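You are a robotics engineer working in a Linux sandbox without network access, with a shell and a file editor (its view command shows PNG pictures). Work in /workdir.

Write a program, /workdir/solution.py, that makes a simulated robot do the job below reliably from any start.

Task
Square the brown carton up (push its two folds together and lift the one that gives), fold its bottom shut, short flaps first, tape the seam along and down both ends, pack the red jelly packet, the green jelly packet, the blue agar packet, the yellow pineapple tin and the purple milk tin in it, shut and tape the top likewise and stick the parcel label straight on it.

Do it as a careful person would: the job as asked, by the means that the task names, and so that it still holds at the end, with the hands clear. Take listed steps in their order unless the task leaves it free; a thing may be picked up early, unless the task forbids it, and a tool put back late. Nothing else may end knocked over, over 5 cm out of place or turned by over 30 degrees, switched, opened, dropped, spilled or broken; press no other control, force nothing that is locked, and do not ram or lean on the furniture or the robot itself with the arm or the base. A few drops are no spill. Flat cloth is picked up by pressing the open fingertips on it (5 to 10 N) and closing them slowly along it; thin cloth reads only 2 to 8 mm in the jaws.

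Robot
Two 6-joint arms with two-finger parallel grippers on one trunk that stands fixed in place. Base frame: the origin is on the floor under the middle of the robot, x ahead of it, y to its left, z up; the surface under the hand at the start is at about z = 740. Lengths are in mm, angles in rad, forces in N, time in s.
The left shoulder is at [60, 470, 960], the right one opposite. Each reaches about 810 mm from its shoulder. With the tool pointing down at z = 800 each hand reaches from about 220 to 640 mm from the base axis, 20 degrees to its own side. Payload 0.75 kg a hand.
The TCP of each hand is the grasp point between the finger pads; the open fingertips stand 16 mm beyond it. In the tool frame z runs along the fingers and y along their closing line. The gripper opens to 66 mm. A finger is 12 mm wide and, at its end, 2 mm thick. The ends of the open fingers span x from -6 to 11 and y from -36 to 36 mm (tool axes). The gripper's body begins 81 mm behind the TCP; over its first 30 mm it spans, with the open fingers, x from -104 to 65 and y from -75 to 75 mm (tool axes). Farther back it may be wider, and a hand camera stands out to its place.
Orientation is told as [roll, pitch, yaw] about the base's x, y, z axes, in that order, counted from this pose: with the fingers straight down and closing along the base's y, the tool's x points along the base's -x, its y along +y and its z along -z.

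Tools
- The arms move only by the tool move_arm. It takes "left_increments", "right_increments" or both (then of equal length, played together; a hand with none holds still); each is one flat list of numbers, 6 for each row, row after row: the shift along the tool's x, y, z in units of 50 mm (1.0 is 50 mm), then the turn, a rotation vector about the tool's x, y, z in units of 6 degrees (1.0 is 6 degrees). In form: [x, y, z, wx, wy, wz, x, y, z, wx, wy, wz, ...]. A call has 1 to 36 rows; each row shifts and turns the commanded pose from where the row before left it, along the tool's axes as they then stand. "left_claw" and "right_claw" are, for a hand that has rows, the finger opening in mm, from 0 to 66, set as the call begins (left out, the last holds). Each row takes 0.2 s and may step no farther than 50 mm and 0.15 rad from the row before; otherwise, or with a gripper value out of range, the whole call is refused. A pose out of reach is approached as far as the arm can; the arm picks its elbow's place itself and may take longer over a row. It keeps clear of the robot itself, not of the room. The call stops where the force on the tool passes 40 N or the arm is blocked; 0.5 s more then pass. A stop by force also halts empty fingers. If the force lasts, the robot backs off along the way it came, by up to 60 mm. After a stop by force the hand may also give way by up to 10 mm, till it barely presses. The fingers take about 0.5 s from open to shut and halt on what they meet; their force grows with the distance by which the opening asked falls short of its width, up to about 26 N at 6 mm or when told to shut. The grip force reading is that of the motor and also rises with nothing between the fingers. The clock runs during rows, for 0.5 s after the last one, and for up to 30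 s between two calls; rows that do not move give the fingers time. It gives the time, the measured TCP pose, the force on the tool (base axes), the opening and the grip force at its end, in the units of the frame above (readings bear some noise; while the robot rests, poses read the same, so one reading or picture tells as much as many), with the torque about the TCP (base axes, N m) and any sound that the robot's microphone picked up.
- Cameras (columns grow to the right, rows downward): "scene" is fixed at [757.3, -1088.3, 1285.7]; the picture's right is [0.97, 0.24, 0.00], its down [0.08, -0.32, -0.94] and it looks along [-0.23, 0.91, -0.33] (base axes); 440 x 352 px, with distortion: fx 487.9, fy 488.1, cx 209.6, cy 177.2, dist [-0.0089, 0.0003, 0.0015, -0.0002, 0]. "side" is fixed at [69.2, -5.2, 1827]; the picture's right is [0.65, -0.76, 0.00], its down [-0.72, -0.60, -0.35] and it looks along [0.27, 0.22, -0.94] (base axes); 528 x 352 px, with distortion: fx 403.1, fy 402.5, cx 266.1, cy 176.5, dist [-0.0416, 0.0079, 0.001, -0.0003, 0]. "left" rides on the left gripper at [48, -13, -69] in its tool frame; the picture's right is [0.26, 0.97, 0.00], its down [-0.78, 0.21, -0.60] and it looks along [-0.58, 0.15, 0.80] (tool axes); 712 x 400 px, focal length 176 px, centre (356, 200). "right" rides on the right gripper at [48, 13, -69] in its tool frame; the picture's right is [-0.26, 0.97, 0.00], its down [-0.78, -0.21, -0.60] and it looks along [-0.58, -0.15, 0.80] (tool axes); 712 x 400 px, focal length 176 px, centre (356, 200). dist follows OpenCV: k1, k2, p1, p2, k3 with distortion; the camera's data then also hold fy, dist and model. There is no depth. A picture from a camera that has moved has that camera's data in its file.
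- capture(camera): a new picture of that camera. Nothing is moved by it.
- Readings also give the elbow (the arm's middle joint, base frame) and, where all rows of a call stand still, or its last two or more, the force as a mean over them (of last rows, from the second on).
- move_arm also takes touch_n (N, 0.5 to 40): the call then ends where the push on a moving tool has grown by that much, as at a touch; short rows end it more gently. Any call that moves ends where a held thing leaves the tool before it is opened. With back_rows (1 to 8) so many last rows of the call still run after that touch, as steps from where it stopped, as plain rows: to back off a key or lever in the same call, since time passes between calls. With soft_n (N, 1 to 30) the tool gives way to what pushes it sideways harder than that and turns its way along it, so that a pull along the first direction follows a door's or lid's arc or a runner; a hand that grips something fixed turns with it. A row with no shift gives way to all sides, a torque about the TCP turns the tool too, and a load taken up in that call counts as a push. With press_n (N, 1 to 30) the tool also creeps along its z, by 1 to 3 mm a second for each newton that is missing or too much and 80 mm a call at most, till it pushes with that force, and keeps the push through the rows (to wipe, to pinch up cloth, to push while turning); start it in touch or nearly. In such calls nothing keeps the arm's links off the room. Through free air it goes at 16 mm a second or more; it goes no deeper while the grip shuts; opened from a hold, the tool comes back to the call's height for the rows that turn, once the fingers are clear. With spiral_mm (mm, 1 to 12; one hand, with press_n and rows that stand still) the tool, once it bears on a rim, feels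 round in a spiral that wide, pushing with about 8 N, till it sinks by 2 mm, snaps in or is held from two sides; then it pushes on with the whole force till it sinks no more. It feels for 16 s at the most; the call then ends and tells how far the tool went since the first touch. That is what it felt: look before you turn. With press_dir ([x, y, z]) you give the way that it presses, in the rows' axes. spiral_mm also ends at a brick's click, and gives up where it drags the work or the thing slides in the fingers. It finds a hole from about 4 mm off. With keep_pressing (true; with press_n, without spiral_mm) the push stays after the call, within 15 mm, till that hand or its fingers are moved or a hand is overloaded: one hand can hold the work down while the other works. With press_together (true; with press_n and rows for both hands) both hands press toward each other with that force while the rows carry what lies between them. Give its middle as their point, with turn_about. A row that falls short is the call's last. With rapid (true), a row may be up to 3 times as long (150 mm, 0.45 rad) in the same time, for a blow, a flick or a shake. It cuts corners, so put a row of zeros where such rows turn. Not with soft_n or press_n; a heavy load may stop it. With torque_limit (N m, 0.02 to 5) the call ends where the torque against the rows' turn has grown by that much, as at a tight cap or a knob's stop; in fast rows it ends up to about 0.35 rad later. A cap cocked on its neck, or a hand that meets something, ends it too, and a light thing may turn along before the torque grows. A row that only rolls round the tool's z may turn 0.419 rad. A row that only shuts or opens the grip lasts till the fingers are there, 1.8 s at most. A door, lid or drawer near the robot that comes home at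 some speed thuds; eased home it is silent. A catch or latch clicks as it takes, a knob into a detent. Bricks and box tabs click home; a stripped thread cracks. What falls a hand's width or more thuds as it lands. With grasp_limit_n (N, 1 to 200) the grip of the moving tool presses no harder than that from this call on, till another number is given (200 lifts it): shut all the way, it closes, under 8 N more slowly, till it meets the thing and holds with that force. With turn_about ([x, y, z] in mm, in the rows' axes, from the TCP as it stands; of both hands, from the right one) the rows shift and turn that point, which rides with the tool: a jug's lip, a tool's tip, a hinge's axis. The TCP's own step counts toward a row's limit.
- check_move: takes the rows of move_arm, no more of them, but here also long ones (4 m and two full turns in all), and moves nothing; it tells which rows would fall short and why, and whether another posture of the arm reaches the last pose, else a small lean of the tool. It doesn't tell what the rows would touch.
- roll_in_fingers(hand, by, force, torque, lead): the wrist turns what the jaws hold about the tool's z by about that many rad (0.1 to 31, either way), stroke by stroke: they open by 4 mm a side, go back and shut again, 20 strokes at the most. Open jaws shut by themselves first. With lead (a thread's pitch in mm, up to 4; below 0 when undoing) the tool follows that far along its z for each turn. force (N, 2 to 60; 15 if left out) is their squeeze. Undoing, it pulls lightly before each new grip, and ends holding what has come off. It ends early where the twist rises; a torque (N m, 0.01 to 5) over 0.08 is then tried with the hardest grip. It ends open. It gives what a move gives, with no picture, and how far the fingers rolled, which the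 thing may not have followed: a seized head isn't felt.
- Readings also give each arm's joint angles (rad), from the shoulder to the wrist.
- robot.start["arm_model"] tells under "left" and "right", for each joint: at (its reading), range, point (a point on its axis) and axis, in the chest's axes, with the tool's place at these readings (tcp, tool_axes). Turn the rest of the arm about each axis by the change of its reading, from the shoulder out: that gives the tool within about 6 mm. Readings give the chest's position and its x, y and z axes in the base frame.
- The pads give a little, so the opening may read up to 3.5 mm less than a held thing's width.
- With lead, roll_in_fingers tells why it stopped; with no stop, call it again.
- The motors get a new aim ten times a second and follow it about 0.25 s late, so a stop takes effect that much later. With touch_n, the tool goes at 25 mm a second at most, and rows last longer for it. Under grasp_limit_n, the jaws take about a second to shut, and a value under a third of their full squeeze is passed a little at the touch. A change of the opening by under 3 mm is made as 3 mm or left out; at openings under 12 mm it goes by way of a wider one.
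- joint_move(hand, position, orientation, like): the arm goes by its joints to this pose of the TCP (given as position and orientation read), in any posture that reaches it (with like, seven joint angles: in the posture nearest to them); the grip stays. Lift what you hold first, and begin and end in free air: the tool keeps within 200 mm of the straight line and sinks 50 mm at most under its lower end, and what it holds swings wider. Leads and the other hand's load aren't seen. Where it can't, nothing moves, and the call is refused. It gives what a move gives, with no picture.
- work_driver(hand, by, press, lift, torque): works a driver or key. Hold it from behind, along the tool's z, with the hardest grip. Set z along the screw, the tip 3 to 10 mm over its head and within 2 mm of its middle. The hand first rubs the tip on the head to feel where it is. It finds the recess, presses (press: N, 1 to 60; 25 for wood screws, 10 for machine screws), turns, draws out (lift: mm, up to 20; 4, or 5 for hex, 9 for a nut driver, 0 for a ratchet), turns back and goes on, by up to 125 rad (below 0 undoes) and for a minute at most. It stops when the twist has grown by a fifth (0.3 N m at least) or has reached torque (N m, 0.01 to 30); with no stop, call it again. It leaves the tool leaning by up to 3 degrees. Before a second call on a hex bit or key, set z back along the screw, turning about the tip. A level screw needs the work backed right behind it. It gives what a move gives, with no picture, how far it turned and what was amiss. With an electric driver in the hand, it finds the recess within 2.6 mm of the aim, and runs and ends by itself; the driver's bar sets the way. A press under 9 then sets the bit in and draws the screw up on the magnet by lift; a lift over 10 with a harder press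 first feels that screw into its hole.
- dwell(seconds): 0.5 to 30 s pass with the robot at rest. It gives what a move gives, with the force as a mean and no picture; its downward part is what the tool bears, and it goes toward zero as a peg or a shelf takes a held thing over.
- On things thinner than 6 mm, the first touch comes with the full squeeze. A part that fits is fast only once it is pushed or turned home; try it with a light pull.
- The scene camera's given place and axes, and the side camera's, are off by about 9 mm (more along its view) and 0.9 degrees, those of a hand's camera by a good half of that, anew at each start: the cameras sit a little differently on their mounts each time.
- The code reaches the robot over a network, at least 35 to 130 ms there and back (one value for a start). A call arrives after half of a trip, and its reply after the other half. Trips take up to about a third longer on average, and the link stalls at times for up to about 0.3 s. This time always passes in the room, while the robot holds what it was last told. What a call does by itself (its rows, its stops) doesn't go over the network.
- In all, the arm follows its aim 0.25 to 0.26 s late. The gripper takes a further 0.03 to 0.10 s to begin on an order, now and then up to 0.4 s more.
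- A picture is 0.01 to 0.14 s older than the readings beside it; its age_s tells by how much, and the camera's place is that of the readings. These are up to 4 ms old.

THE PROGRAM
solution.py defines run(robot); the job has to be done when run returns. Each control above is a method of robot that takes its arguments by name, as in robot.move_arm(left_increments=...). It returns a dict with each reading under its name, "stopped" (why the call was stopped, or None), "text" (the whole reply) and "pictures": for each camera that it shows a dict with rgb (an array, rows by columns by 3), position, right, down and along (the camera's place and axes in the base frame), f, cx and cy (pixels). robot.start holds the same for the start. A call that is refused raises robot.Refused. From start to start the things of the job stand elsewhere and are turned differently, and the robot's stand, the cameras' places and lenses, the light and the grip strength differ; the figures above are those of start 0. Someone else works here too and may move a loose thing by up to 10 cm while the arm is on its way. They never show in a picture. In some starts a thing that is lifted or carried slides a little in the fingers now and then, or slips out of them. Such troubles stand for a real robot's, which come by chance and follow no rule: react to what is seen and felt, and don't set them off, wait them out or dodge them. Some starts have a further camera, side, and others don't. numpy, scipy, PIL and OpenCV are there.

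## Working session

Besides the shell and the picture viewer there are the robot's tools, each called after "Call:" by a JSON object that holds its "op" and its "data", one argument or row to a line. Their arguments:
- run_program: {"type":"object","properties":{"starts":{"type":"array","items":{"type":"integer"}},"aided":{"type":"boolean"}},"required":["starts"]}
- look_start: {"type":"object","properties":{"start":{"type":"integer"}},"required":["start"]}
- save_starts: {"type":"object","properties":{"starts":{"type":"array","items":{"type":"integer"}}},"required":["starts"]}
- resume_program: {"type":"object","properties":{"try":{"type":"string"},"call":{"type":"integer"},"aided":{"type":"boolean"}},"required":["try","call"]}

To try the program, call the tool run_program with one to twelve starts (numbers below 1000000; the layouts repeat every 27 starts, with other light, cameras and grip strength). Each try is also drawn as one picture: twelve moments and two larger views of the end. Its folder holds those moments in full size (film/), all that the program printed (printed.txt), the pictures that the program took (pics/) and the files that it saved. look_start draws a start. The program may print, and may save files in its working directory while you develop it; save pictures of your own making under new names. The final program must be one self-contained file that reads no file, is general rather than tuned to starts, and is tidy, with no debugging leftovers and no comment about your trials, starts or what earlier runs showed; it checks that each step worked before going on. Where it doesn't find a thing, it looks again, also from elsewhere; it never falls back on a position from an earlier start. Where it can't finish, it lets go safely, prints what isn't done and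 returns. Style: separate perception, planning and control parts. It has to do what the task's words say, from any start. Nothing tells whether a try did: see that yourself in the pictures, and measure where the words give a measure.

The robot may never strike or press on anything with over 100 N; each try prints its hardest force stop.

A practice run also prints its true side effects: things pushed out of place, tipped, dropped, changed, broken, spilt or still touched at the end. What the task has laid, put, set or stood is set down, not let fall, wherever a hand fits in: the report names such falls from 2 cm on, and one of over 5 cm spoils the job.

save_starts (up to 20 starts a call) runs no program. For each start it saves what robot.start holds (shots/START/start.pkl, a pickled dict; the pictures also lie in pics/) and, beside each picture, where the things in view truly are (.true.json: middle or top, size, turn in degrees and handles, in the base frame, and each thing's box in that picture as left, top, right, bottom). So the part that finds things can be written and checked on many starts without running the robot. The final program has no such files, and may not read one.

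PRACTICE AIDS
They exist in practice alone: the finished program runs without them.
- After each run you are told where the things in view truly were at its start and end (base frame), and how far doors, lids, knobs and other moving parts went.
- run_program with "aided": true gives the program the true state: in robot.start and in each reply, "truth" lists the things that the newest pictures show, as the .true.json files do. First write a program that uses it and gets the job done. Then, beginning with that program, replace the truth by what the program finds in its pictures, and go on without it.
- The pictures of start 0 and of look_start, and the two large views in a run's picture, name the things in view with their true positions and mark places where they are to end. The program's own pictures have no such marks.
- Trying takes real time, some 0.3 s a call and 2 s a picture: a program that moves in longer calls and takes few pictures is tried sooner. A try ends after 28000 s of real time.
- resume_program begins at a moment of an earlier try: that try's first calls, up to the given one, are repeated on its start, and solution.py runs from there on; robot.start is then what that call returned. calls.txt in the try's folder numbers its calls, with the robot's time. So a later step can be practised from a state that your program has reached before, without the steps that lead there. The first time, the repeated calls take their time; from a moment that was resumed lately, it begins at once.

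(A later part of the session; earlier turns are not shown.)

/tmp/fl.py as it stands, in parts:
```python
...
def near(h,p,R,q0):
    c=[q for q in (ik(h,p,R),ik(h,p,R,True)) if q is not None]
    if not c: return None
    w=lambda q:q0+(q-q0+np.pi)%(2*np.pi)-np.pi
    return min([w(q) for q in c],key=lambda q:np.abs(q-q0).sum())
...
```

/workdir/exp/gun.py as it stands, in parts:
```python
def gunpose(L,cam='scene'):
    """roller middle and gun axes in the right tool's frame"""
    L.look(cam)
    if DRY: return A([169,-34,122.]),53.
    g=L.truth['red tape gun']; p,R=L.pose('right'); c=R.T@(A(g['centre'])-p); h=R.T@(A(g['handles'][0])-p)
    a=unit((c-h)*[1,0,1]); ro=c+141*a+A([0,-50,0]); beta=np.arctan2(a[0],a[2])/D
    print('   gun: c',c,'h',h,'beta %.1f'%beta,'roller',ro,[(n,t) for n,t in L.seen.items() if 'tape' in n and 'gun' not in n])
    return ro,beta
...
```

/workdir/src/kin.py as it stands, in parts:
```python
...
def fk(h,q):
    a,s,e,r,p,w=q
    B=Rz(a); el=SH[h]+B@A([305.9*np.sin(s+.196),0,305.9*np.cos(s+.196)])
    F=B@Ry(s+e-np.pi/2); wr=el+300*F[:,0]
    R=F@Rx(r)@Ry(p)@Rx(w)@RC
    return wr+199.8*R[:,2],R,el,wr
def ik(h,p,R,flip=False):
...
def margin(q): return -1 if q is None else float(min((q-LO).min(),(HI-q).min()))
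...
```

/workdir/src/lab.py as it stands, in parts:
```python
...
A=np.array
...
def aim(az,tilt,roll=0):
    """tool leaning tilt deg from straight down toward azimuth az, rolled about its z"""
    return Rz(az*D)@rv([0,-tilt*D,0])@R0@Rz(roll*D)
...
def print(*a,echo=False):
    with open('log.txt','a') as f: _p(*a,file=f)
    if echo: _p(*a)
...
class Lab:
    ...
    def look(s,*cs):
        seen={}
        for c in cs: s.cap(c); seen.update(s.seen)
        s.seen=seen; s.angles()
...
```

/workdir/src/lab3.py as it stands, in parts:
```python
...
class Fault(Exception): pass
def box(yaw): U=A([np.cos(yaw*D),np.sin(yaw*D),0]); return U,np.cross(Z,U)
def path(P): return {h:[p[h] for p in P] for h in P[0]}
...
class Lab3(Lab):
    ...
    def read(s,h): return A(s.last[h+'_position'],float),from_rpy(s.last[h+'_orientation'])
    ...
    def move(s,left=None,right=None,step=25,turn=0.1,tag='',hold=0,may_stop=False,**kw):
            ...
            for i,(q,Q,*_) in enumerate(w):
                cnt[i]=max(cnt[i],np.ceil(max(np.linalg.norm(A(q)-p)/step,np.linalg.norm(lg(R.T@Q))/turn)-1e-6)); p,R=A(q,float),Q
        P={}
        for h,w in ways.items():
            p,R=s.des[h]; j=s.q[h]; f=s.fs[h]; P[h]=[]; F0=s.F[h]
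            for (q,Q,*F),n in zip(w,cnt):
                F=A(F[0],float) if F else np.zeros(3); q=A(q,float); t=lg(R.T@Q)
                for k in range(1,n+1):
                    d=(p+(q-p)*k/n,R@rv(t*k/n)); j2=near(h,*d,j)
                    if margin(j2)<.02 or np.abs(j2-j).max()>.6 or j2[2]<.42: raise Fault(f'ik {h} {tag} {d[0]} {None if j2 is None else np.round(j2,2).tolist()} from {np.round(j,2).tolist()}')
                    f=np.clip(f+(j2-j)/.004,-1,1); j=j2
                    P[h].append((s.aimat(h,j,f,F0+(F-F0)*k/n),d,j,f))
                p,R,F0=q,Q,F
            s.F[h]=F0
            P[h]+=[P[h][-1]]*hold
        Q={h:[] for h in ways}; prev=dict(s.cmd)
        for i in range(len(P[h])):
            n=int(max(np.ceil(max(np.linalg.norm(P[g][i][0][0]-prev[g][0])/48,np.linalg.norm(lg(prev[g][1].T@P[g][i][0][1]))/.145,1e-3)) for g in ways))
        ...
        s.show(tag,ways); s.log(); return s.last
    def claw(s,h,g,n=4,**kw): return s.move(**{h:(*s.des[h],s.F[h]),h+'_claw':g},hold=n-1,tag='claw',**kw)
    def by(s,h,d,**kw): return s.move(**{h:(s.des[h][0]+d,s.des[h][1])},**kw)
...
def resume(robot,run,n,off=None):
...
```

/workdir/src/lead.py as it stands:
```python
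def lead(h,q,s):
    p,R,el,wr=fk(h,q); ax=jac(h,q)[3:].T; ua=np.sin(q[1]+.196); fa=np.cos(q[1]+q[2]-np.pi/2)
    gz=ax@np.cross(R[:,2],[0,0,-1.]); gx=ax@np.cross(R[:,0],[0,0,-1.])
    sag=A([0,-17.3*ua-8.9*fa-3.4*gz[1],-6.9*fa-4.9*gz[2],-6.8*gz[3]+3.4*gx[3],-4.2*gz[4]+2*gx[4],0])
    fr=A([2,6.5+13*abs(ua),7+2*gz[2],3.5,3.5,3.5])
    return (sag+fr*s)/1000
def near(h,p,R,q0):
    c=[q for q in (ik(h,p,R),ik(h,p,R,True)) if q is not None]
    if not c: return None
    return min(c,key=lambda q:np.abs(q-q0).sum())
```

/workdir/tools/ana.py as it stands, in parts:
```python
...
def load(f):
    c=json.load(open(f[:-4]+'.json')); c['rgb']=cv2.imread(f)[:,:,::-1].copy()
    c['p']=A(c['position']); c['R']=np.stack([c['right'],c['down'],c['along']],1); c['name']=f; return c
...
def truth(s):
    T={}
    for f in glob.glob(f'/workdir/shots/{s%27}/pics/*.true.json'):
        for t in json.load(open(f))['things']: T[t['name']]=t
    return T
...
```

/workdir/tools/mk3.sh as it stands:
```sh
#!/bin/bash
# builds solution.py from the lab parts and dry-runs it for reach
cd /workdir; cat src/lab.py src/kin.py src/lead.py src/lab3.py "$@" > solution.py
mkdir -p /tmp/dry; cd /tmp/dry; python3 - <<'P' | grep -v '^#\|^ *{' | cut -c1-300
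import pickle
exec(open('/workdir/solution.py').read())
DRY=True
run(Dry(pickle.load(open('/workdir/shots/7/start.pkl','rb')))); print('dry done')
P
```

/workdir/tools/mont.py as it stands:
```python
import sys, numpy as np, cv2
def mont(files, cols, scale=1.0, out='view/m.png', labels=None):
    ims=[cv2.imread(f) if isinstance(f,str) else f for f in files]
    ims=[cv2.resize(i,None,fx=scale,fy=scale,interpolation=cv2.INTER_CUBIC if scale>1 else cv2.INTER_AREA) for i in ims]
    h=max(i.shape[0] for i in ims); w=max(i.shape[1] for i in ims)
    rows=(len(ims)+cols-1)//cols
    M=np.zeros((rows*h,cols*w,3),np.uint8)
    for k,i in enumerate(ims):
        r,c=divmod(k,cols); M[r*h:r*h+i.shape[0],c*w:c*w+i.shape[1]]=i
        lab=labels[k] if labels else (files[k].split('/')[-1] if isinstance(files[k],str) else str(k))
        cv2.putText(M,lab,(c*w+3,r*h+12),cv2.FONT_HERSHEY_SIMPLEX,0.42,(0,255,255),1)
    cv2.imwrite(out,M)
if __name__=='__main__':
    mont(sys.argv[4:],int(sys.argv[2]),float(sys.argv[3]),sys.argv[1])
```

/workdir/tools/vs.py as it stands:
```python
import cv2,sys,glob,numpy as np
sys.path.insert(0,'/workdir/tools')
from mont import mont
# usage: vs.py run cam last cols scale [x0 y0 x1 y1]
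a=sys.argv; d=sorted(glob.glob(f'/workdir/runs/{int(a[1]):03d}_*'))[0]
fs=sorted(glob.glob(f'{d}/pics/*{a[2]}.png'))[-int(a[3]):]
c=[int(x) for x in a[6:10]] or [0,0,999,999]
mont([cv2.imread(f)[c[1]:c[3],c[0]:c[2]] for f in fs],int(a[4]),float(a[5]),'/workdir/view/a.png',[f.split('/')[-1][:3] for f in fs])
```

View /workdir/view/a.png

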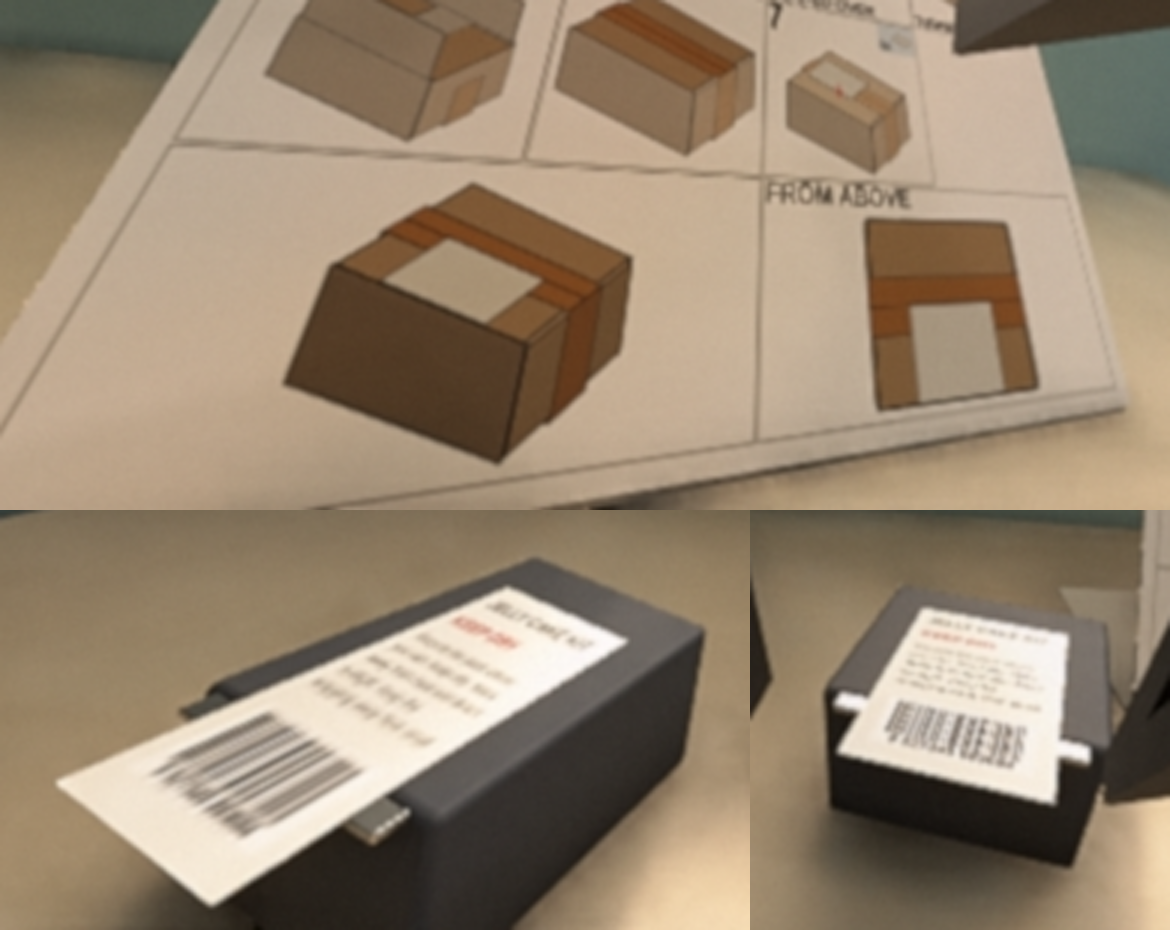

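```bash
cd /workdir; python3 - <<'P'
import sys; sys.path.insert(0,'tools')
exec(open('tools/ana.py').read())
for s in range(27):
    T=truth(s); l=T.get('parcel label'); f=T.get('label feeder'); g=T.get('red tape gun'); c=T.get('carton leaflet')
    print(s,l and (l['centre'][:2],l['yaw']),f and (f['centre'],f['yaw'],f.get('size')),g and (g['centre'][:2],g['yaw']),c and (c['centre'][:2],c['yaw']))
P
cat > exp/l2.py <<'P'
DRY=False
def job(robot):
    L=resume(robot,69,346); L.load['right']=4; L.com['right']=A([56,10,37.])
    G=A([460,-365,740.]); a,b=box(10); G=G-17*b
    def piv(x,z,pitch,d=-5): R=aim(10,pitch); return (G+x*a+z*Z-R@A([0,0,d]),R)
    L.move(right=[piv(70,270,55),piv(70,250,68)]); gunpose(L)
    L.load['right']=2
    L.move(right=[piv(153-211*np.cos(t*D)-25*np.sin(t*D),211*np.sin(t*D)+33*np.cos(t*D),p) for t,p in ((75,68),(65,60),(55,50))],step=10); gunpose(L)
    L.move(right=[piv(153-211*np.cos(t*D)-25*np.sin(t*D),211*np.sin(t*D)+33*np.cos(t*D),p) for t,p in ((45,42),(30,30),(15,20),(0,10))],step=10); gunpose(L)
    L.load['right']=0
    L.claw('right',55,n=4); L.by('right',Z*150); gunpose(L)
    c=A([583,287,815.]); e,f=box(-15); R=aim(-15,70,90)
    L.move(left=[(c-130*e+70*Z,aim(-15,40,45)),(c-110*e+25*Z,R)],left_claw=24); L.look('left')
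    L.move(left=(c-45*e-R@A([0,0,16])+2*Z,R),step=8); L.look('left','scene')
    L.claw('left',0,n=8,grasp_limit_n=200); L.look('left','scene')
    L.by('left',-30*e+10*Z,step=5); L.look('left','scene')
    L.by('left',-70*e+30*Z,step=8); L.look('left','scene')
    print(L.truth['parcel label'])
    L.by('left',-20*e+60*Z,step=8); L.look('left','scene')
    print(L.truth['parcel label'])
P
tools/mk3.sh exp/gun.py exp/l2.py
```

```text
0 ([558.0, 443.0], -109.0) None ([460.0, -165.0], 10.0) None
1 ([529.0, 343.0], -97.0) None None None
2 ([514.0, 410.0], -91.0) ([540.0, 409.0, 777.0], -91.0, [120.0, 118.0, 75.0]) ([460.0, -215.0], 10.0) None
3 ([641.0, 482.0], -107.0) None None None
4 ([577.0, 294.0], -110.0) ([602.0, 286.0, 777.0], -110.0, [120.0, 118.0, 75.0]) None None
5 ([560.0, 298.0], -104.0) None None None
6 ([555.0, 304.0], -66.0) ([579.0, 314.0, 777.0], -66.0, [120.0, 118.0, 75.0]) None None
7 ([583.0, 287.0], -105.0) None None None
8 ([529.0, 260.0], -71.0) ([553.0, 269.0, 777.0], -71.0, [120.0, 118.0, 75.0]) None None
9 ([526.0, 297.0], -101.0) None ([460.0, -315.0], 10.0) None
10 ([574.0, 285.0], -112.0) ([598.0, 275.0, 777.0], -112.0, [120.0, 118.0, 75.0]) None None
11 ([529.0, 473.0], -103.0) ([554.0, 467.0, 777.0], -103.0, [120.0, 118.0, 75.0]) ([460.0, -165.0], 10.0) None
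12 ([596.0, 315.0], -115.0) None None None
13 ([538.0, 421.0], -88.0) None ([457.0, -167.0], 7.0) None
14 ([626.0, 399.0], -99.0) ([652.0, 395.0, 777.0], -99.0, [120.0, 118.0, 75.0]) None None
15 ([524.0, 481.0], -108.0) None None None
16 ([538.0, 374.0], -75.0) None None None
17 ([531.0, 457.0], -76.0) None ([460.0, -165.0], 10.0) None
18 ([577.0, 463.0], -76.0) ([603.0, 469.0, 777.0], -76.0, [120.0, 118.0, 75.0]) None None
19 ([514.0, 364.0], -79.0) ([539.0, 369.0, 777.0], -79.0, [120.0, 118.0, 75.0]) ([460.0, -265.0], 10.0) None
20 ([553.0, 422.0], -100.0) ([578.0, 418.0, 777.0], -100.0, [120.0, 118.0, 75.0]) ([460.0, -215.0], 10.0) None
21 ([536.0, 391.0], -107.0) ([561.0, 383.0, 777.0], -107.0, [120.0, 118.0, 75.0]) None None
22 ([568.0, 245.0], -77.0) ([594.0, 250.0, 777.0], -77.0, [120.0, 118.0, 75.0]) None None
23 ([567.0, 344.0], -89.0) ([593.0, 345.0, 777.0], -89.0, [120.0, 118.0, 75.0]) None None
24 ([555.0, 366.0], -66.0) ([579.0, 377.0, 777.0], -66.0, [120.0, 118.0, 75.0]) None None
25 ([558.0, 215.0], -97.0) ([584.0, 212.0, 777.0], -97.0, [120.0, 118.0, 75.0]) None None
26 ([550.0, 277.0], -119.0) ([572.0, 264.0, 777.0], -119.0, [120.0, 118.0, 75.0]) None None
FAULT ik right  [ 536.1 -368.8 1000.8] [0.23, 0.0, 2.12, -1.91, 0.05, 1.94] from [0.23, -0.01, 2.06, -0.32, 0.14, 0.35]
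dry done
```

```bash
cd /workdir; cat > exp/l2.py <<'P'
DRY=False
def job(robot):
    L=resume(robot,69,346); L.load['right']=4; L.com['right']=A([56,10,37.])
    G=A([460,-365,740.]); a,b=box(10); G=G-17*b
    def piv(x,z,pitch,d=-5): R=aim(10,pitch); return (G+x*a+z*Z-R@A([0,0,d]),R)
    L.move(right=[piv(128,260,52),piv(128,228,52)]); gunpose(L)
    L.load['right']=2
    L.move(right=[piv(153-211*np.cos(t*D)-25*np.sin(t*D),211*np.sin(t*D)+25*np.cos(t*D),p) for t,p in ((88,52),(75,52),(65,50),(55,45))],step=10); gunpose(L)
    L.move(right=[piv(153-211*np.cos(t*D)-25*np.sin(t*D),211*np.sin(t*D)+33*np.cos(t*D),p) for t,p in ((45,40),(30,30),(15,20),(0,10))],step=10); gunpose(L)
    L.load['right']=0
    L.claw('right',55,n=4); L.by('right',Z*150); gunpose(L)
    c=A([583,287,815.]); e,f=box(-15); R=aim(-15,70,90)
    L.move(left=[(c-130*e+70*Z,aim(-15,40,45)),(c-110*e+25*Z,R)],left_claw=24); L.look('left')
    L.move(left=(c-45*e-R@A([0,0,16])+2*Z,R),step=8); L.look('left','scene')
    L.claw('left',0,n=8,grasp_limit_n=200); L.look('left','scene')
    L.by('left',-30*e+10*Z,step=5); L.look('left','scene')
    L.by('left',-70*e+30*Z,step=8); L.look('left','scene')
    print(L.truth['parcel label'])
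    L.by('left',-20*e+60*Z,step=8); L.look('left','scene')
    print(L.truth['parcel label'])
P
tools/mk3.sh exp/gun.py exp/l2.py
```

```text
FAULT ik left  [459.4 320.1 880.5] [-0.42, 0.11, 2.3, 1.69, 0.12, -0.94] from [-0.4, 0.1, 2.27, 0.85, 0.12, -0.17]
dry done
```

```bash
cd /workdir; python3 - <<'P'
s=open('src/lab3.py').read()
s=s.replace("    def claw(s,h,g","""    def swing(s,h,p,R,flip=False,**kw):
        q1=ik(h,p,R,flip); q0=s.q[h]
        if margin(q1)<.02: raise Fault(f'swing unreachable {h} {p} {q1}')
        n=int(np.ceil(np.abs(q1-q0).max()/.06))
        s.joint_way=[q0+(q1-q0)*k/n for k in range(1,n+1)]
        r=s.move(**{h:[fk(h,q)[:2] for q in s.joint_way]},step=999,turn=9,**kw); s.joint_way=None; return r
    def claw(s,h,g""")
s=s.replace("j2=near(h,*d,j)\n","j2=s.joint_way[len(P[h])] if getattr(s,'joint_way',None) else near(h,*d,j)\n")
open('src/lab3.py','w').write(s)
s=open('exp/l2.py').read()
s=s.replace("L.move(left=[(c-130*e+70*Z,aim(-15,40,45)),(c-110*e+25*Z,R)],left_claw=24)","L.swing('left',c-120*e+35*Z,R,True,left_claw=24)")
open('exp/l2.py','w').write(s)
P
tools/mk3.sh exp/gun.py exp/l2.py
```

```text
Traceback (most recent call last):
  File "<stdin>", line 4, in <module>
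  File "<string>", line 250, in run
  File "<string>", line 290, in job
KeyError: 'parcel label'
```

Call:
{"op": "resume_program", "data": {
  "try": "069_start7",
  "call": 346,
  "aided": true
}}

```text
start 7: the program ran to its end; ended at 629 s after 5 calls; force stops 1, the hardest at 51 N; side effects: pc gun is still touched; picture: runs/070_start7/film.png
truly, at the start (base frame, mm): brown carton middle [440.0, -13.0, 742.0], turned -96.0 degrees; red jelly packet middle [299.0, 198.0, 755.0], turned -99.0 degrees; brown carton inside top [401.0, -9.0, 818.0], turned -96.0 degrees; green jelly packet middle [414.0, 221.0, 755.0], turned -92.0 degrees; blue agar packet middle [407.0, 323.0, 752.0], turned -88.0 degrees; yellow pineapple tin middle [320.0, 332.0, 758.0], turned -97.0 degrees; purple milk tin middle [369.0, -496.0, 757.0], turned -90.0 degrees; parcel label middle [583.0, 287.0, 815.0], turned -105.0 degrees; brown carton back bottom flap middle [341.0, -153.0, 751.0], turned to 0.0 degrees (shut 90.0, open 0.0); brown carton front bottom flap middle [357.0, -4.0, 742.0], turned to 0.0 degrees (shut 90.0, open 0.0); brown carton left bottom flap middle [364.0, 26.0, 748.0], turned to 0.0 degrees (shut 90.0, open 0.0); brown carton back wall middle [425.0, -162.0, 751.0], turned to 178.0 degrees (shut 90.0, open 0.0); brown carton right bottom flap middle [342.0, -183.0, 744.0], turned to -0.0 degrees (shut 90.0, open 0.0); brown carton left wall middle [444.0, 17.0, 748.0], turned to 2.0 degrees (shut 90.0, open 0.0); brown carton right wall middle [421.0, -192.0, 744.0], turned to 2.0 degrees (shut 90.0, open 0.0); brown carton back top flap middle [508.0, -171.0, 751.0], turned to 0.0 degrees (shut 90.0, open 0.0)
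truly, at the end (base frame, mm): brown carton middle [469.0, 66.0, 787.0], turned -46.0 degrees; parcel label middle [583.0, 287.0, 815.0], turned -105.0 degrees; red tape gun middle [485.0, -361.0, 876.0], turned -9.0 degrees; label feeder middle [608.0, 280.0, 777.0], turned -105.0 degrees; brown carton left top flap middle [368.0, 60.0, 829.0], turned to 90.0 degrees (shut 90.0, open 0.0); brown carton left wall middle [340.0, 87.0, 787.0], turned to 88.8 degrees (shut 90.0, open 0.0); brown carton front top flap middle [442.0, 39.0, 833.0], turned to 90.3 degrees (shut 90.0, open 0.0); brown carton back top flap middle [389.0, -17.0, 833.0], turned to 90.3 degrees (shut 90.0, open 0.0); brown carton right wall middle [490.0, -65.0, 787.0], turned to 88.8 degrees (shut 90.0, open 0.0); brown carton right top flap middle [463.0, -39.0, 829.0], turned to 90.0 degrees (shut 90.0, open 0.0); brown carton back bottom flap middle [389.0, -17.0, 742.0], turned to 90.1 degrees (shut 90.0, open 0.0); brown carton back wall middle [361.0, -44.0, 787.0], turned to 91.2 degrees (shut 90.0, open 0.0)
truly, parts that move: brown carton back bottom flap turns from 90 (shut) to 0 (open) degrees: 0 at the start, 0 to 90.1 on the way, 90.1 at the end; brown carton front bottom flap turns from 90 (shut) to 0 (open) degrees: 0 at the start, 0 to 0 on the way, 0 at the end; brown carton left bottom flap turns from 90 (shut) to 0 (open) degrees: 0 at the start, 0 to 0 on the way, 0 at the end; brown carton back wall turns from 90 (shut) to 0 (open) degrees: 178 at the start, 91.2 to 178 on the way, 91.2 at the end; brown carton right bottom flap turns from 90 (shut) to 0 (open) degrees: -0 at the start, -0 to -0 on the way, -0 at the end; brown carton left wall turns from 90 (shut) to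 0 (open) degrees: 2 at the start, 2 to 88.8 on the way, 88.8 at the end; brown carton right wall turns from 90 (shut) to 0 (open) degrees: 2 at the start, 2 to 88.8 on the way, 88.8 at the end; brown carton back top flap turns from 90 (shut) to 0 (open) degrees: 0 at the start, 0 to 90.3 on the way, 90.3 at the end
FAULT stopped in row 7 (right hand): the force on the tool passed its limit at 51 N (the readings are from after the stop); the commanded pose is now the measured one
```

```bash
cd /workdir; cut -c1-260 runs/070_start7/log.txt; ls runs/070_start7/pics; python3 tools/vs.py 70 scene 3 3 1.2
```

```text
#347  r p=[ 593 -359  972] e=[ 0.1 -0.2  7.1] er=[ 0.3 -1.1  0. ] F=[ 0  0 -1] g=22/27 q=[0.22, 0.22, 1.87, -0.25, 0.13, 0.27] 
    {'back bottom flap': 90.1, 'back top flap': 90.3, 'back wall': 91.2, 'front top flap': 90.3, 'left top flap': 90.0, 'left wall': 88.8, 'right top flap': 90.0, 'right wall': 88.8} [('brown carton', [469.0, 66.0, 787.0], -46.0, 90), ('red tape gun', [591.0, 
   gun: c [56.5 14.1 43.1] h [-11.    1.  -21.9] beta 46.1 roller [158.1 -35.9 140.9] []
#349  r p=[ 488 -372  954] e=[ 9.9  7.4 30.8] er=[-1.5 -5.7  4. ] F=[ 1  4 14] g=23/27 q=[0.24, -0.05, 2.26, -0.53, 0.05, 0.49] 
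    {'back bottom flap': 90.1, 'back top flap': 90.3, 'back wall': 91.2, 'front top flap': 90.3, 'left top flap': 90.0, 'left wall': 88.8, 'right top flap': 90.0, 'right wall': 88.8} [('brown carton', [469.0, 66.0, 787.0], -46.0, 90), ('red tape gun', [496.0, 
   gun: c [48.  10.7 53.4] h [ -5.    3.8 -24.9] beta 34.1 roller [127.  -39.3 170.2] []
#351  r p=[ 462 -375  937] e=[ 55.6  16.8 168.7] er=[  3.3 -34.3   8.1] F=[1 1 0] g=24/26 q=[0.25, -0.07, 2.31, -0.19, 0.14, 0.1] stopped in row 7 (right hand): the force on the tool passed its limit at 51 N (the reading
FAULT stopped in row 7 (right hand): the force on the tool passed its limit at 51 N (the readings are from after the stop); the commanded pose is now the measured one
419_left.json
419_left.png
421_scene.json
421_scene.png
423_scene.json
423_scene.png
```

View /workdir/runs/070_start7/film.png

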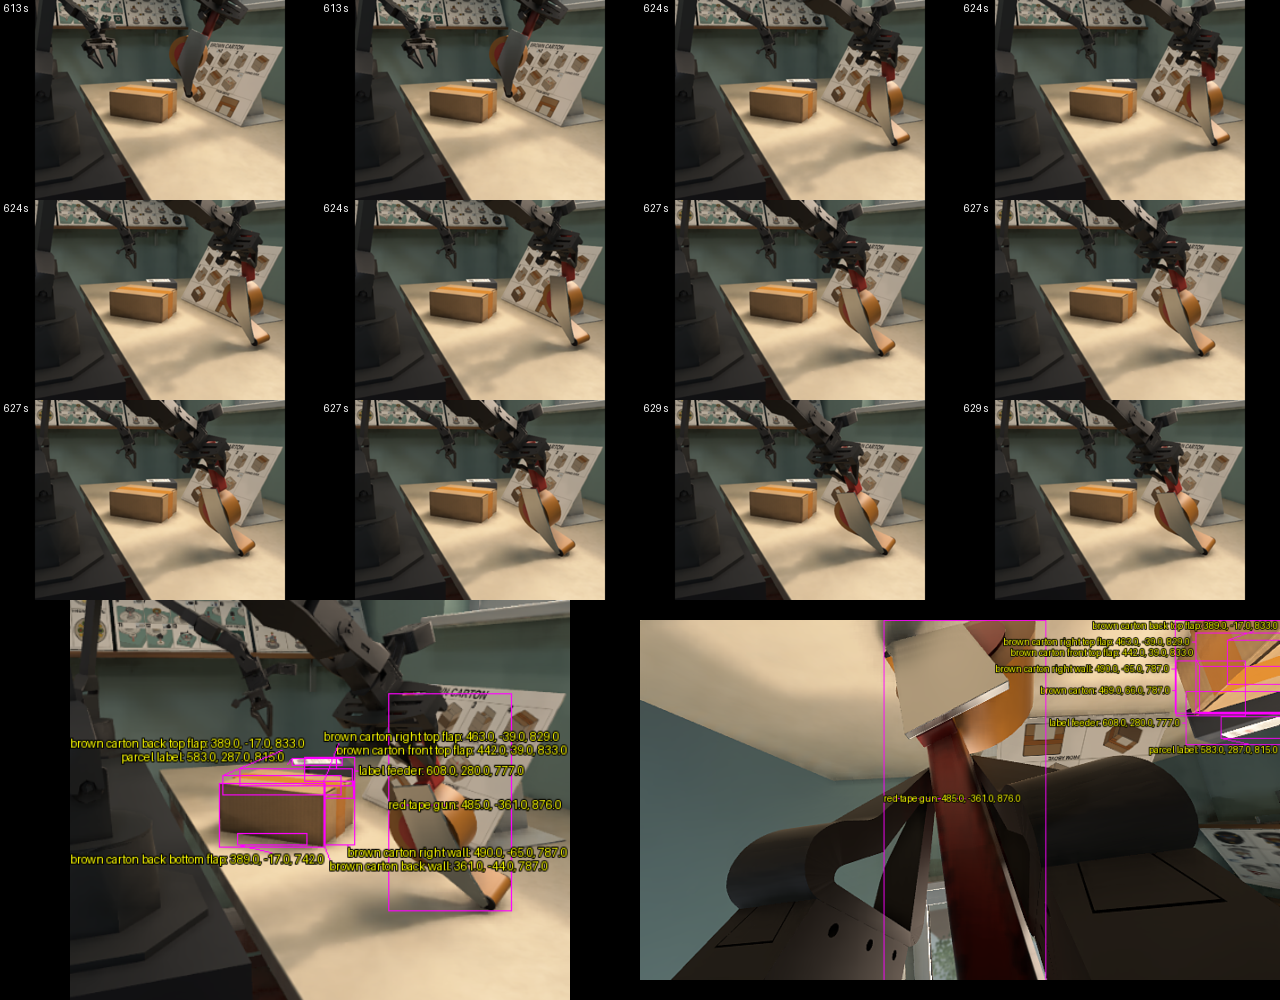

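```bash
cd /workdir; cat > exp/l2.py <<'P'
DRY=False
def job(robot):
    L=resume(robot,69,346); L.load['right']=4; L.com['right']=A([56,10,37.])
    G=A([460,-365,740.]); a,b=box(10); G=G-17*b
    def piv(x,z,pitch,d=-5): R=aim(10,pitch); return (G+x*a+z*Z-R@A([0,0,d]),R)
    L.move(right=[piv(-141,260,53),piv(-141,232,53)])
    L.load['right']=2
    L.move(right=[piv(-141+211*np.cos(t*D),12+211*np.sin(t*D)+14*np.cos(t*D),max(0,t-37)) for t in (88,75,60,45,30,15,5,1)],step=15)
    L.load['right']=0
    L.claw('right',55,n=4); L.by('right',Z*60); gunpose(L)
    if not DRY:
        g=L.truth['red tape gun']; print(g); G=A([*g['centre'][:2],740])-17*b
    L.move(right=piv(90,33,0,13),step=10); L.claw('right',0,n=8,grasp_limit_n=200)
    L.load['right']=2
    L.move(right=[piv(-153+243*np.cos(t*D)+t*.6,243*np.sin(t*D)+20*np.cos(t*D),0,13) for t in (15,30,45,60,75)],step=15)
    L.load['right']=4
    G=A([460,-365,740.])-17*b
    L.move(right=[piv(0,275,0,13),piv(60,275,36,13)]); gunpose(L)
    L.load['right']=2
    L.move(right=[piv(153-243*np.cos(t*D)+25*np.sin(t*D),243*np.sin(t*D)+33*np.cos(t*D),36*(t/70)**2,13) for t in (68,55,40,25,12,0)],step=15); gunpose(L)
    L.load['right']=0
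    L.claw('right',55,n=4); L.by('right',Z*150); gunpose(L)
    if not DRY: print(L.truth['red tape gun'])
    c=A([583,287,815.]); e,f=box(-15); R=aim(-15,70,90)
    L.swing('left',c-120*e+35*Z,R,True,left_claw=24); L.look('left')
    L.move(left=(c-45*e-R@A([0,0,16])+2*Z,R),step=8); L.look('left','scene')
    L.claw('left',0,n=8,grasp_limit_n=200); L.look('left','scene')
    L.by('left',-30*e+10*Z,step=5); L.look('left','scene')
    L.by('left',-70*e+30*Z,step=8); L.look('left','scene')
    print(L.truth.get('parcel label'))
    L.by('left',-20*e+60*Z,step=8); L.look('left','scene')
    print(L.truth.get('parcel label'))
P
tools/mk3.sh exp/gun.py exp/l2.py
```

```text
None
None
dry done
```

Call:
{"op": "resume_program", "data": {
  "try": "069_start7",
  "call": 346,
  "aided": true
}}

```text
start 7: the program ran to its end; ended at 673 s after 32 calls; force stops 0; side effects: pc label is still touched; picture: runs/071_start7/film.png
truly, at the start (base frame, mm): brown carton middle [440.0, -13.0, 742.0], turned -96.0 degrees; red jelly packet middle [299.0, 198.0, 755.0], turned -99.0 degrees; brown carton inside top [401.0, -9.0, 818.0], turned -96.0 degrees; green jelly packet middle [414.0, 221.0, 755.0], turned -92.0 degrees; blue agar packet middle [407.0, 323.0, 752.0], turned -88.0 degrees; yellow pineapple tin middle [320.0, 332.0, 758.0], turned -97.0 degrees; purple milk tin middle [369.0, -496.0, 757.0], turned -90.0 degrees; parcel label middle [583.0, 287.0, 815.0], turned -105.0 degrees; brown carton back bottom flap middle [341.0, -153.0, 751.0], turned to 0.0 degrees (shut 90.0, open 0.0); brown carton front bottom flap middle [357.0, -4.0, 742.0], turned to 0.0 degrees (shut 90.0, open 0.0); brown carton left bottom flap middle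 [364.0, 26.0, 748.0], turned to 0.0 degrees (shut 90.0, open 0.0); brown carton back wall middle [425.0, -162.0, 751.0], turned to 178.0 degrees (shut 90.0, open 0.0); brown carton right bottom flap middle [342.0, -183.0, 744.0], turned to -0.0 degrees (shut 90.0, open 0.0); brown carton left wall middle [444.0, 17.0, 748.0], turned to 2.0 degrees (shut 90.0, open 0.0); brown carton right wall middle [421.0, -192.0, 744.0], turned to 2.0 degrees (shut 90.0, open 0.0); brown carton back top flap middle [508.0, -171.0, 751.0], turned to 0.0 degrees (shut 90.0, open 0.0)
truly, at the end (base frame, mm): brown carton middle [469.0, 66.0, 787.0], turned -46.0 degrees; parcel label middle [459.0, 322.0, 892.0], turned -104.0 degrees; red tape gun middle [462.0, -371.0, 769.0], turned 9.0 degrees; label feeder middle [608.0, 280.0, 777.0], turned -105.0 degrees; brown carton left wall middle [340.0, 87.0, 787.0], turned to 88.8 degrees (shut 90.0, open 0.0); brown carton left top flap middle [368.0, 60.0, 829.0], turned to 90.0 degrees (shut 90.0, open 0.0); brown carton front top flap middle [442.0, 39.0, 833.0], turned to 90.3 degrees (shut 90.0, open 0.0); brown carton back top flap middle [389.0, -17.0, 833.0], turned to 90.3 degrees (shut 90.0, open 0.0); brown carton right wall middle [490.0, -65.0, 787.0], turned to 88.8 degrees (shut 90.0, open 0.0); brown carton right top flap middle [463.0, -39.0, 829.0], turned to 90.0 degrees (shut 90.0, open 0.0); brown carton back wall middle [361.0, -44.0, 787.0], turned to 91.2 degrees (shut 90.0, open 0.0); brown carton back bottom flap middle [389.0, -17.0, 742.0], turned to 90.1 degrees (shut 90.0, open 0.0)
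truly, parts that move: brown carton back bottom flap turns from 90 (shut) to 0 (open) degrees: 0 at the start, 0 to 90.1 on the way, 90.1 at the end; brown carton front bottom flap turns from 90 (shut) to 0 (open) degrees: 0 at the start, 0 to 0 on the way, 0 at the end; brown carton left bottom flap turns from 90 (shut) to 0 (open) degrees: 0 at the start, 0 to 0 on the way, 0 at the end; brown carton back wall turns from 90 (shut) to 0 (open) degrees: 178 at the start, 91.2 to 178 on the way, 91.2 at the end; brown carton right bottom flap turns from 90 (shut) to 0 (open) degrees: -0 at the start, -0 to -0 on the way, -0 at the end; brown carton left wall turns from 90 (shut) to 0 (open) degrees: 2 at the start, 2 to 88.8 on the way, 88.8 at the end; brown carton right wall turns from 90 (shut) to 0 (open) degrees: 2 at the start, 2 to 88.8 on the way, 88.8 at the end; brown carton back top flap turns from 90 (shut) to 0 (open) degrees: 0 at the start, 0 to 90.3 on the way, 90.3 at the end
```

```bash
cd /workdir; grep -v "^    {" runs/071_start7/log.txt | cut -c1-230; python3 tools/vs.py 71 left 6 3 0.66; cp view/a.png view/b.png; python3 tools/vs.py 71 scene 5 3 2.5 100 70 270 190; python3 -c "
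import cv2,numpy as np
a=cv2.imread('view/a.png');b=cv2.imread('view/b.png');w=max(a.shape[1],b.shape[1])
cv2.imwrite('view/a.png',np.vstack([np.pad(x,((0,0),(0,w-x.shape[1]),(0,0))) for x in (b,a)]))"
```

```text
#347  r p=[ 328 -406  968] e=[ 0.3 -0.4 -1.4] er=[ 0.1 -0.4  0.2] F=[-1  0 -1] g=22/27 q=[0.31, -0.7, 2.76, -0.6, 0.19, 0.67] 
#348  r p=[ 534 -370  768] e=[ 1.8 -0.4  3.4] er=[ 0.3 -0.7  0.7] F=[-9 -2  4] g=22/27 q=[0.21, 0.71, 1.5, 0.0, 0.92, 0.02] 
#349 claw r p=[ 536 -369  768] e=[3.9 0.5 2.9] er=[ 0.5 -1.   0.4] F=[-6 -1  4] g=55/0 q=[0.21, 0.72, 1.49, 0.01, 0.91, 0.02] 
#350  r p=[ 535 -369  830] e=[3.2 0.5 4.9] er=[ 0.5 -1.   0.4] F=[ 0  0 -4] g=55/0 q=[0.21, 0.6, 1.47, 0.01, 1.05, 0.02] 
   gun: c [66.8 13.8 61.4] h [-26.7  -2.4  69.1] beta 94.7 roller [207.3 -36.2  49.8] []
{'name': 'red tape gun', 'centre': [468.0, -367.0, 767.0], 'size': [307.0, 125.0, 58.0], 'yaw': -169.0, 'tilt': 176, 'foot_top_z': [727.0, 808.0], 'handles': [[563.0, -366.0, 761.0]]}
#352  r p=[ 562 -367  790] e=[2.5 0.7 3.8] er=[ 0.4 -0.8  0.3] F=[-9 -2  1] g=55/0 q=[0.2, 0.75, 1.33, 0.0, 1.04, 0.02] 
#353 claw r p=[ 563 -367  789] e=[3.2 0.8 2.8] er=[ 0.4 -0.8  0.3] F=[-6 -1  4] g=22/28 q=[0.2, 0.76, 1.33, 0.0, 1.04, 0.02] 
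#354  r p=[ 427 -394  992] e=[ 0.4 -2.2 -1.1] er=[ 0.3 -0.6  0.3] F=[10  2 -4] g=22/27 q=[0.2, 0.07, 1.72, 0.0, 1.35, 0.02] 
#355  r p=[ 514 -375 1026] e=[-0.3 -2.   0.9] er=[-0.  -0.3  0.3] F=[10  2 -4] g=22/27 q=[0.22, -0.01, 1.83, -0.04, 0.69, 0.06] 
   gun: c [27.4 15.6 98.3] h [-14.   -0.9  14.6] beta 26.3 roller [ 89.8 -34.4 224.7] []
#357  r p=[ 377 -398  787] e=[ 2.4 -1.   0.9] er=[ 0.2 -0.7  0.4] F=[1 0 2] g=22/27 q=[0.22, 0.3, 2.21, 0.0, 0.62, 0.04] 
   gun: c [-94.   17.7   5.2] h [-1.6  1.1 -7. ] beta -82.4 roller [-233.8  -32.3   23.8] []
#359 claw r p=[ 375 -398  785] e=[ 0.6 -0.8 -0.7] er=[ 0.3 -0.5  0.4] F=[2 0 3] g=55/0 q=[0.22, 0.3, 2.22, 0.01, 0.61, 0.04] 
#360  r p=[ 374 -398  936] e=[ 0.1 -0.9 -0.1] er=[ 0.4 -0.8  0.5] F=[ 0  0 -5] g=55/0 q=[0.22, -0.04, 2.05, 0.0, 1.12, 0.04] 
   gun: c [-88.7  10.2 168.3] h [  5.6  -4.9 166.9] beta -89.1 roller [-229.7  -39.8  170.4] []
{'name': 'red tape gun', 'centre': [462.0, -371.0, 769.0], 'size': [307.0, 125.0, 58.0], 'yaw': 9.0, 'tilt': 0, 'foot_top_z': [740.0, 798.0], 'handles': [[372.0, -403.0, 769.0]]}
#362  l p=[466 318 848] e=[-0.8 -0.1 -2.2] er=[0.2 0.4 0.3] F=[ 3 -1  4] g=24/0 q=[-0.43, 0.42, 2.48, -0.2, -0.98, 1.62] 
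#364  l p=[525 300 822] e=[-0.  -2.3 -0.7] er=[-0.1 -0.1  0.3] F=[-4  1  4] g=24/0 q=[-0.41, 0.59, 2.24, -0.18, -0.92, 1.63] 
#367 claw l p=[527 300 824] e=[ 1.7 -2.1  1.5] er=[ 0.2 -0.8  0.2] F=[-14   4   8] g=2/26 q=[-0.4, 0.59, 2.24, -0.18, -0.93, 1.64] 
#370  l p=[496 310 834] e=[ 0.2 -0.6  1.3] er=[ 0.1 -0.3  0.1] F=[ 5 -2 -7] g=0/27 q=[-0.41, 0.52, 2.36, -0.18, -0.97, 1.62] 
#373  l p=[429 327 863] e=[ 0.5 -1.3  0.8] er=[ 0.  -0.2  0.3] F=[ 5 -1 -8] g=0/27 q=[-0.47, 0.32, 2.62, -0.23, -1.04, 1.62] 
{'name': 'parcel label', 'centre': [479.0, 316.0, 832.0], 'size': [76.0, 114.0, 0.0], 'yaw': -104.0, 'tilt': 35, 'foot_top_z': [803.0, 862.0]}
#376  l p=[409 334 922] e=[-0.3  0.3  0. ] er=[ 0.  -0.3  0.4] F=[ 5 -3 -6] g=0/27 q=[-0.49, -0.0, 2.7, -0.31, -0.79, 1.72] 
{'name': 'parcel label', 'centre': [459.0, 322.0, 892.0], 'size': [76.0, 114.0, 0.0], 'yaw': -104.0, 'tilt': 34, 'foot_top_z': [863.0, 921.0]}
```

View /workdir/view/a.png

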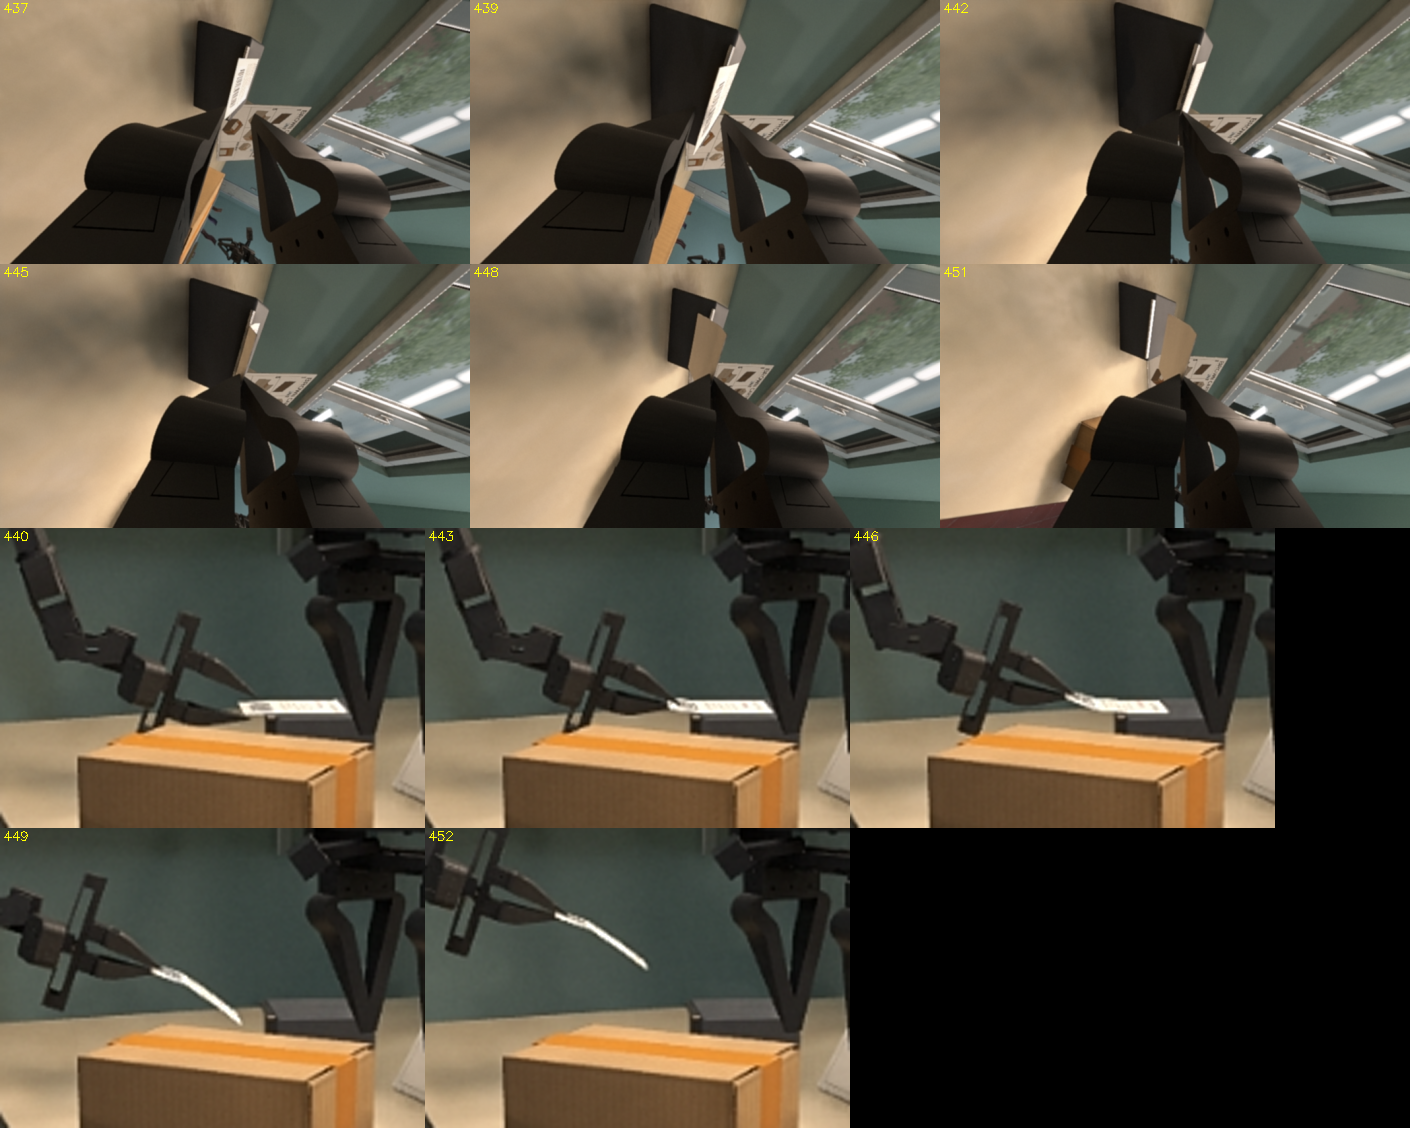

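```bash
cd /workdir; tail -2 runs/071_start7/calls.txt | cut -c1-100; cat > exp/l3.py <<'P'
DRY=False
def job(robot):
    L=resume(robot,71,378)
    C=A([414,11,0.]); yaw=-46; U,V=box(yaw); v=-32
    def lab(): 
        L.look('scene'); t=L.seen.get('parcel label')
        if t: d=A(t['centre'])-C; print('   label u %.1f v %.1f z %.1f'%(d@U,d@V,d[2]),t['yaw'],t['tilt'],t['foot_top_z'])
    def tip(u,z,tilt): R=aim(yaw,tilt,90); return (C+u*U+v*V+z*Z-R@A([0,0,16]),R)
    def rt(u,v,z,f=0): R=aim(60,20); return (C+u*U+v*V+z*Z-R@A([0,0,16]),R,-f*Z)
    L.move(left=[tip(-26,915,70)],right=[rt(120,-100,1000)],right_claw=0); lab(); L.look('left')
    L.move(left=[tip(-26,893,70)],step=5); lab()
    L.move(left=[tip(-32,875,68)],step=5); lab()
    L.move(left=[tip(-40,858,65)],step=5); lab()
    L.move(left=[tip(-44,841,62)],step=5); lab(); L.look('left')
    L.move(right=[rt(30,v,900),rt(30,v,845)]); L.move(right=rt(30,v,833,8),step=4); lab(); L.look('right')
    L.move(right=rt(5,v,833,8),step=4); lab()
    L.move(left=[tip(-44,848,62)],left_claw=12,hold=3); lab(); L.look('left')
    L.move(left=[tip(-80,852,62)],step=5); lab()
    L.move(left=[tip(-130,900,62)],step=15); lab(); L.look('left')
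    L.move(right=[rt(-52,v,833,8)],step=6); lab()
    L.move(right=[rt(-52,v,850),rt(0,v,950)],step=16); lab(); L.look('right')
P
tools/mk3.sh exp/gun.py exp/l3.py
```

```text
377 673.0 s capture
378 673.1 s capture
dry done
```

Call:
{"op": "resume_program", "data": {
  "try": "071_start7",
  "call": 378,
  "aided": true
}}

```text
start 7: the program ran to its end; ended at 701 s after 31 calls; force stops 0; side effects: none; picture: runs/072_start7/film.png
truly, at the start (base frame, mm): brown carton middle [440.0, -13.0, 742.0], turned -96.0 degrees; red jelly packet middle [299.0, 198.0, 755.0], turned -99.0 degrees; brown carton inside top [401.0, -9.0, 818.0], turned -96.0 degrees; green jelly packet middle [414.0, 221.0, 755.0], turned -92.0 degrees; blue agar packet middle [407.0, 323.0, 752.0], turned -88.0 degrees; yellow pineapple tin middle [320.0, 332.0, 758.0], turned -97.0 degrees; purple milk tin middle [369.0, -496.0, 757.0], turned -90.0 degrees; parcel label middle [583.0, 287.0, 815.0], turned -105.0 degrees; brown carton back bottom flap middle [341.0, -153.0, 751.0], turned to 0.0 degrees (shut 90.0, open 0.0); brown carton front bottom flap middle [357.0, -4.0, 742.0], turned to 0.0 degrees (shut 90.0, open 0.0); brown carton left bottom flap middle [364.0, 26.0, 748.0], turned to 0.0 degrees (shut 90.0, open 0.0); brown carton back wall middle [425.0, -162.0, 751.0], turned to 178.0 degrees (shut 90.0, open 0.0); brown carton right bottom flap middle [342.0, -183.0, 744.0], turned to -0.0 degrees (shut 90.0, open 0.0); brown carton left wall middle [444.0, 17.0, 748.0], turned to 2.0 degrees (shut 90.0, open 0.0); brown carton right wall middle [421.0, -192.0, 744.0], turned to 2.0 degrees (shut 90.0, open 0.0); brown carton back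 top flap middle [508.0, -171.0, 751.0], turned to 0.0 degrees (shut 90.0, open 0.0)
truly, at the end (base frame, mm): brown carton middle [436.0, 104.0, 787.0], turned -49.0 degrees; parcel label middle [355.0, 33.0, 835.0], turned -139.0 degrees; brown carton left top flap middle [334.0, 106.0, 829.0], turned to 90.0 degrees (shut 90.0, open 0.0); brown carton back top flap middle [350.0, 27.0, 833.0], turned to 90.3 degrees (shut 90.0, open 0.0); brown carton left wall middle [309.0, 134.0, 787.0], turned to 88.8 degrees (shut 90.0, open 0.0); brown carton front top flap middle [407.0, 80.0, 833.0], turned to 90.3 degrees (shut 90.0, open 0.0); brown carton right top flap middle [423.0, 1.0, 829.0], turned to 90.0 degrees (shut 90.0, open 0.0); brown carton back wall middle [321.0, 2.0, 787.0], turned to 91.2 degrees (shut 90.0, open 0.0); brown carton back bottom flap middle [350.0, 27.0, 742.0], turned to 90.0 degrees (shut 90.0, open 0.0); brown carton right wall middle [448.0, -28.0, 787.0], turned to 88.8 degrees (shut 90.0, open 0.0); carton leaflet middle [759.0, -33.0, 873.0], turned -88.0 degrees; label feeder middle [608.0, 280.0, 777.0], turned -105.0 degrees; red tape gun middle [462.0, -371.0, 769.0], turned 9.0 degrees
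truly, parts that move: brown carton back bottom flap turns from 90 (shut) to 0 (open) degrees: 0 at the start, 0 to 90.1 on the way, 90 at the end; brown carton front bottom flap turns from 90 (shut) to 0 (open) degrees: 0 at the start, 0 to 0 on the way, 0 at the end; brown carton left bottom flap turns from 90 (shut) to 0 (open) degrees: 0 at the start, 0 to 0 on the way, 0 at the end; brown carton back wall turns from 90 (shut) to 0 (open) degrees: 178 at the start, 91.2 to 178 on the way, 91.2 at the end; brown carton right bottom flap turns from 90 (shut) to 0 (open) degrees: -0 at the start, -0 to -0 on the way, -0 at the end; brown carton left wall turns from 90 (shut) to 0 (open) degrees: 2 at the start, 2 to 88.8 on the way, 88.8 at the end; brown carton right wall turns from 90 (shut) to 0 (open) degrees: 2 at the start, 2 to 88.8 on the way, 88.8 at the end; brown carton back top flap turns from 90 (shut) to 0 (open) degrees: 0 at the start, 0 to 90.3 on the way, 90.3 at the end
```

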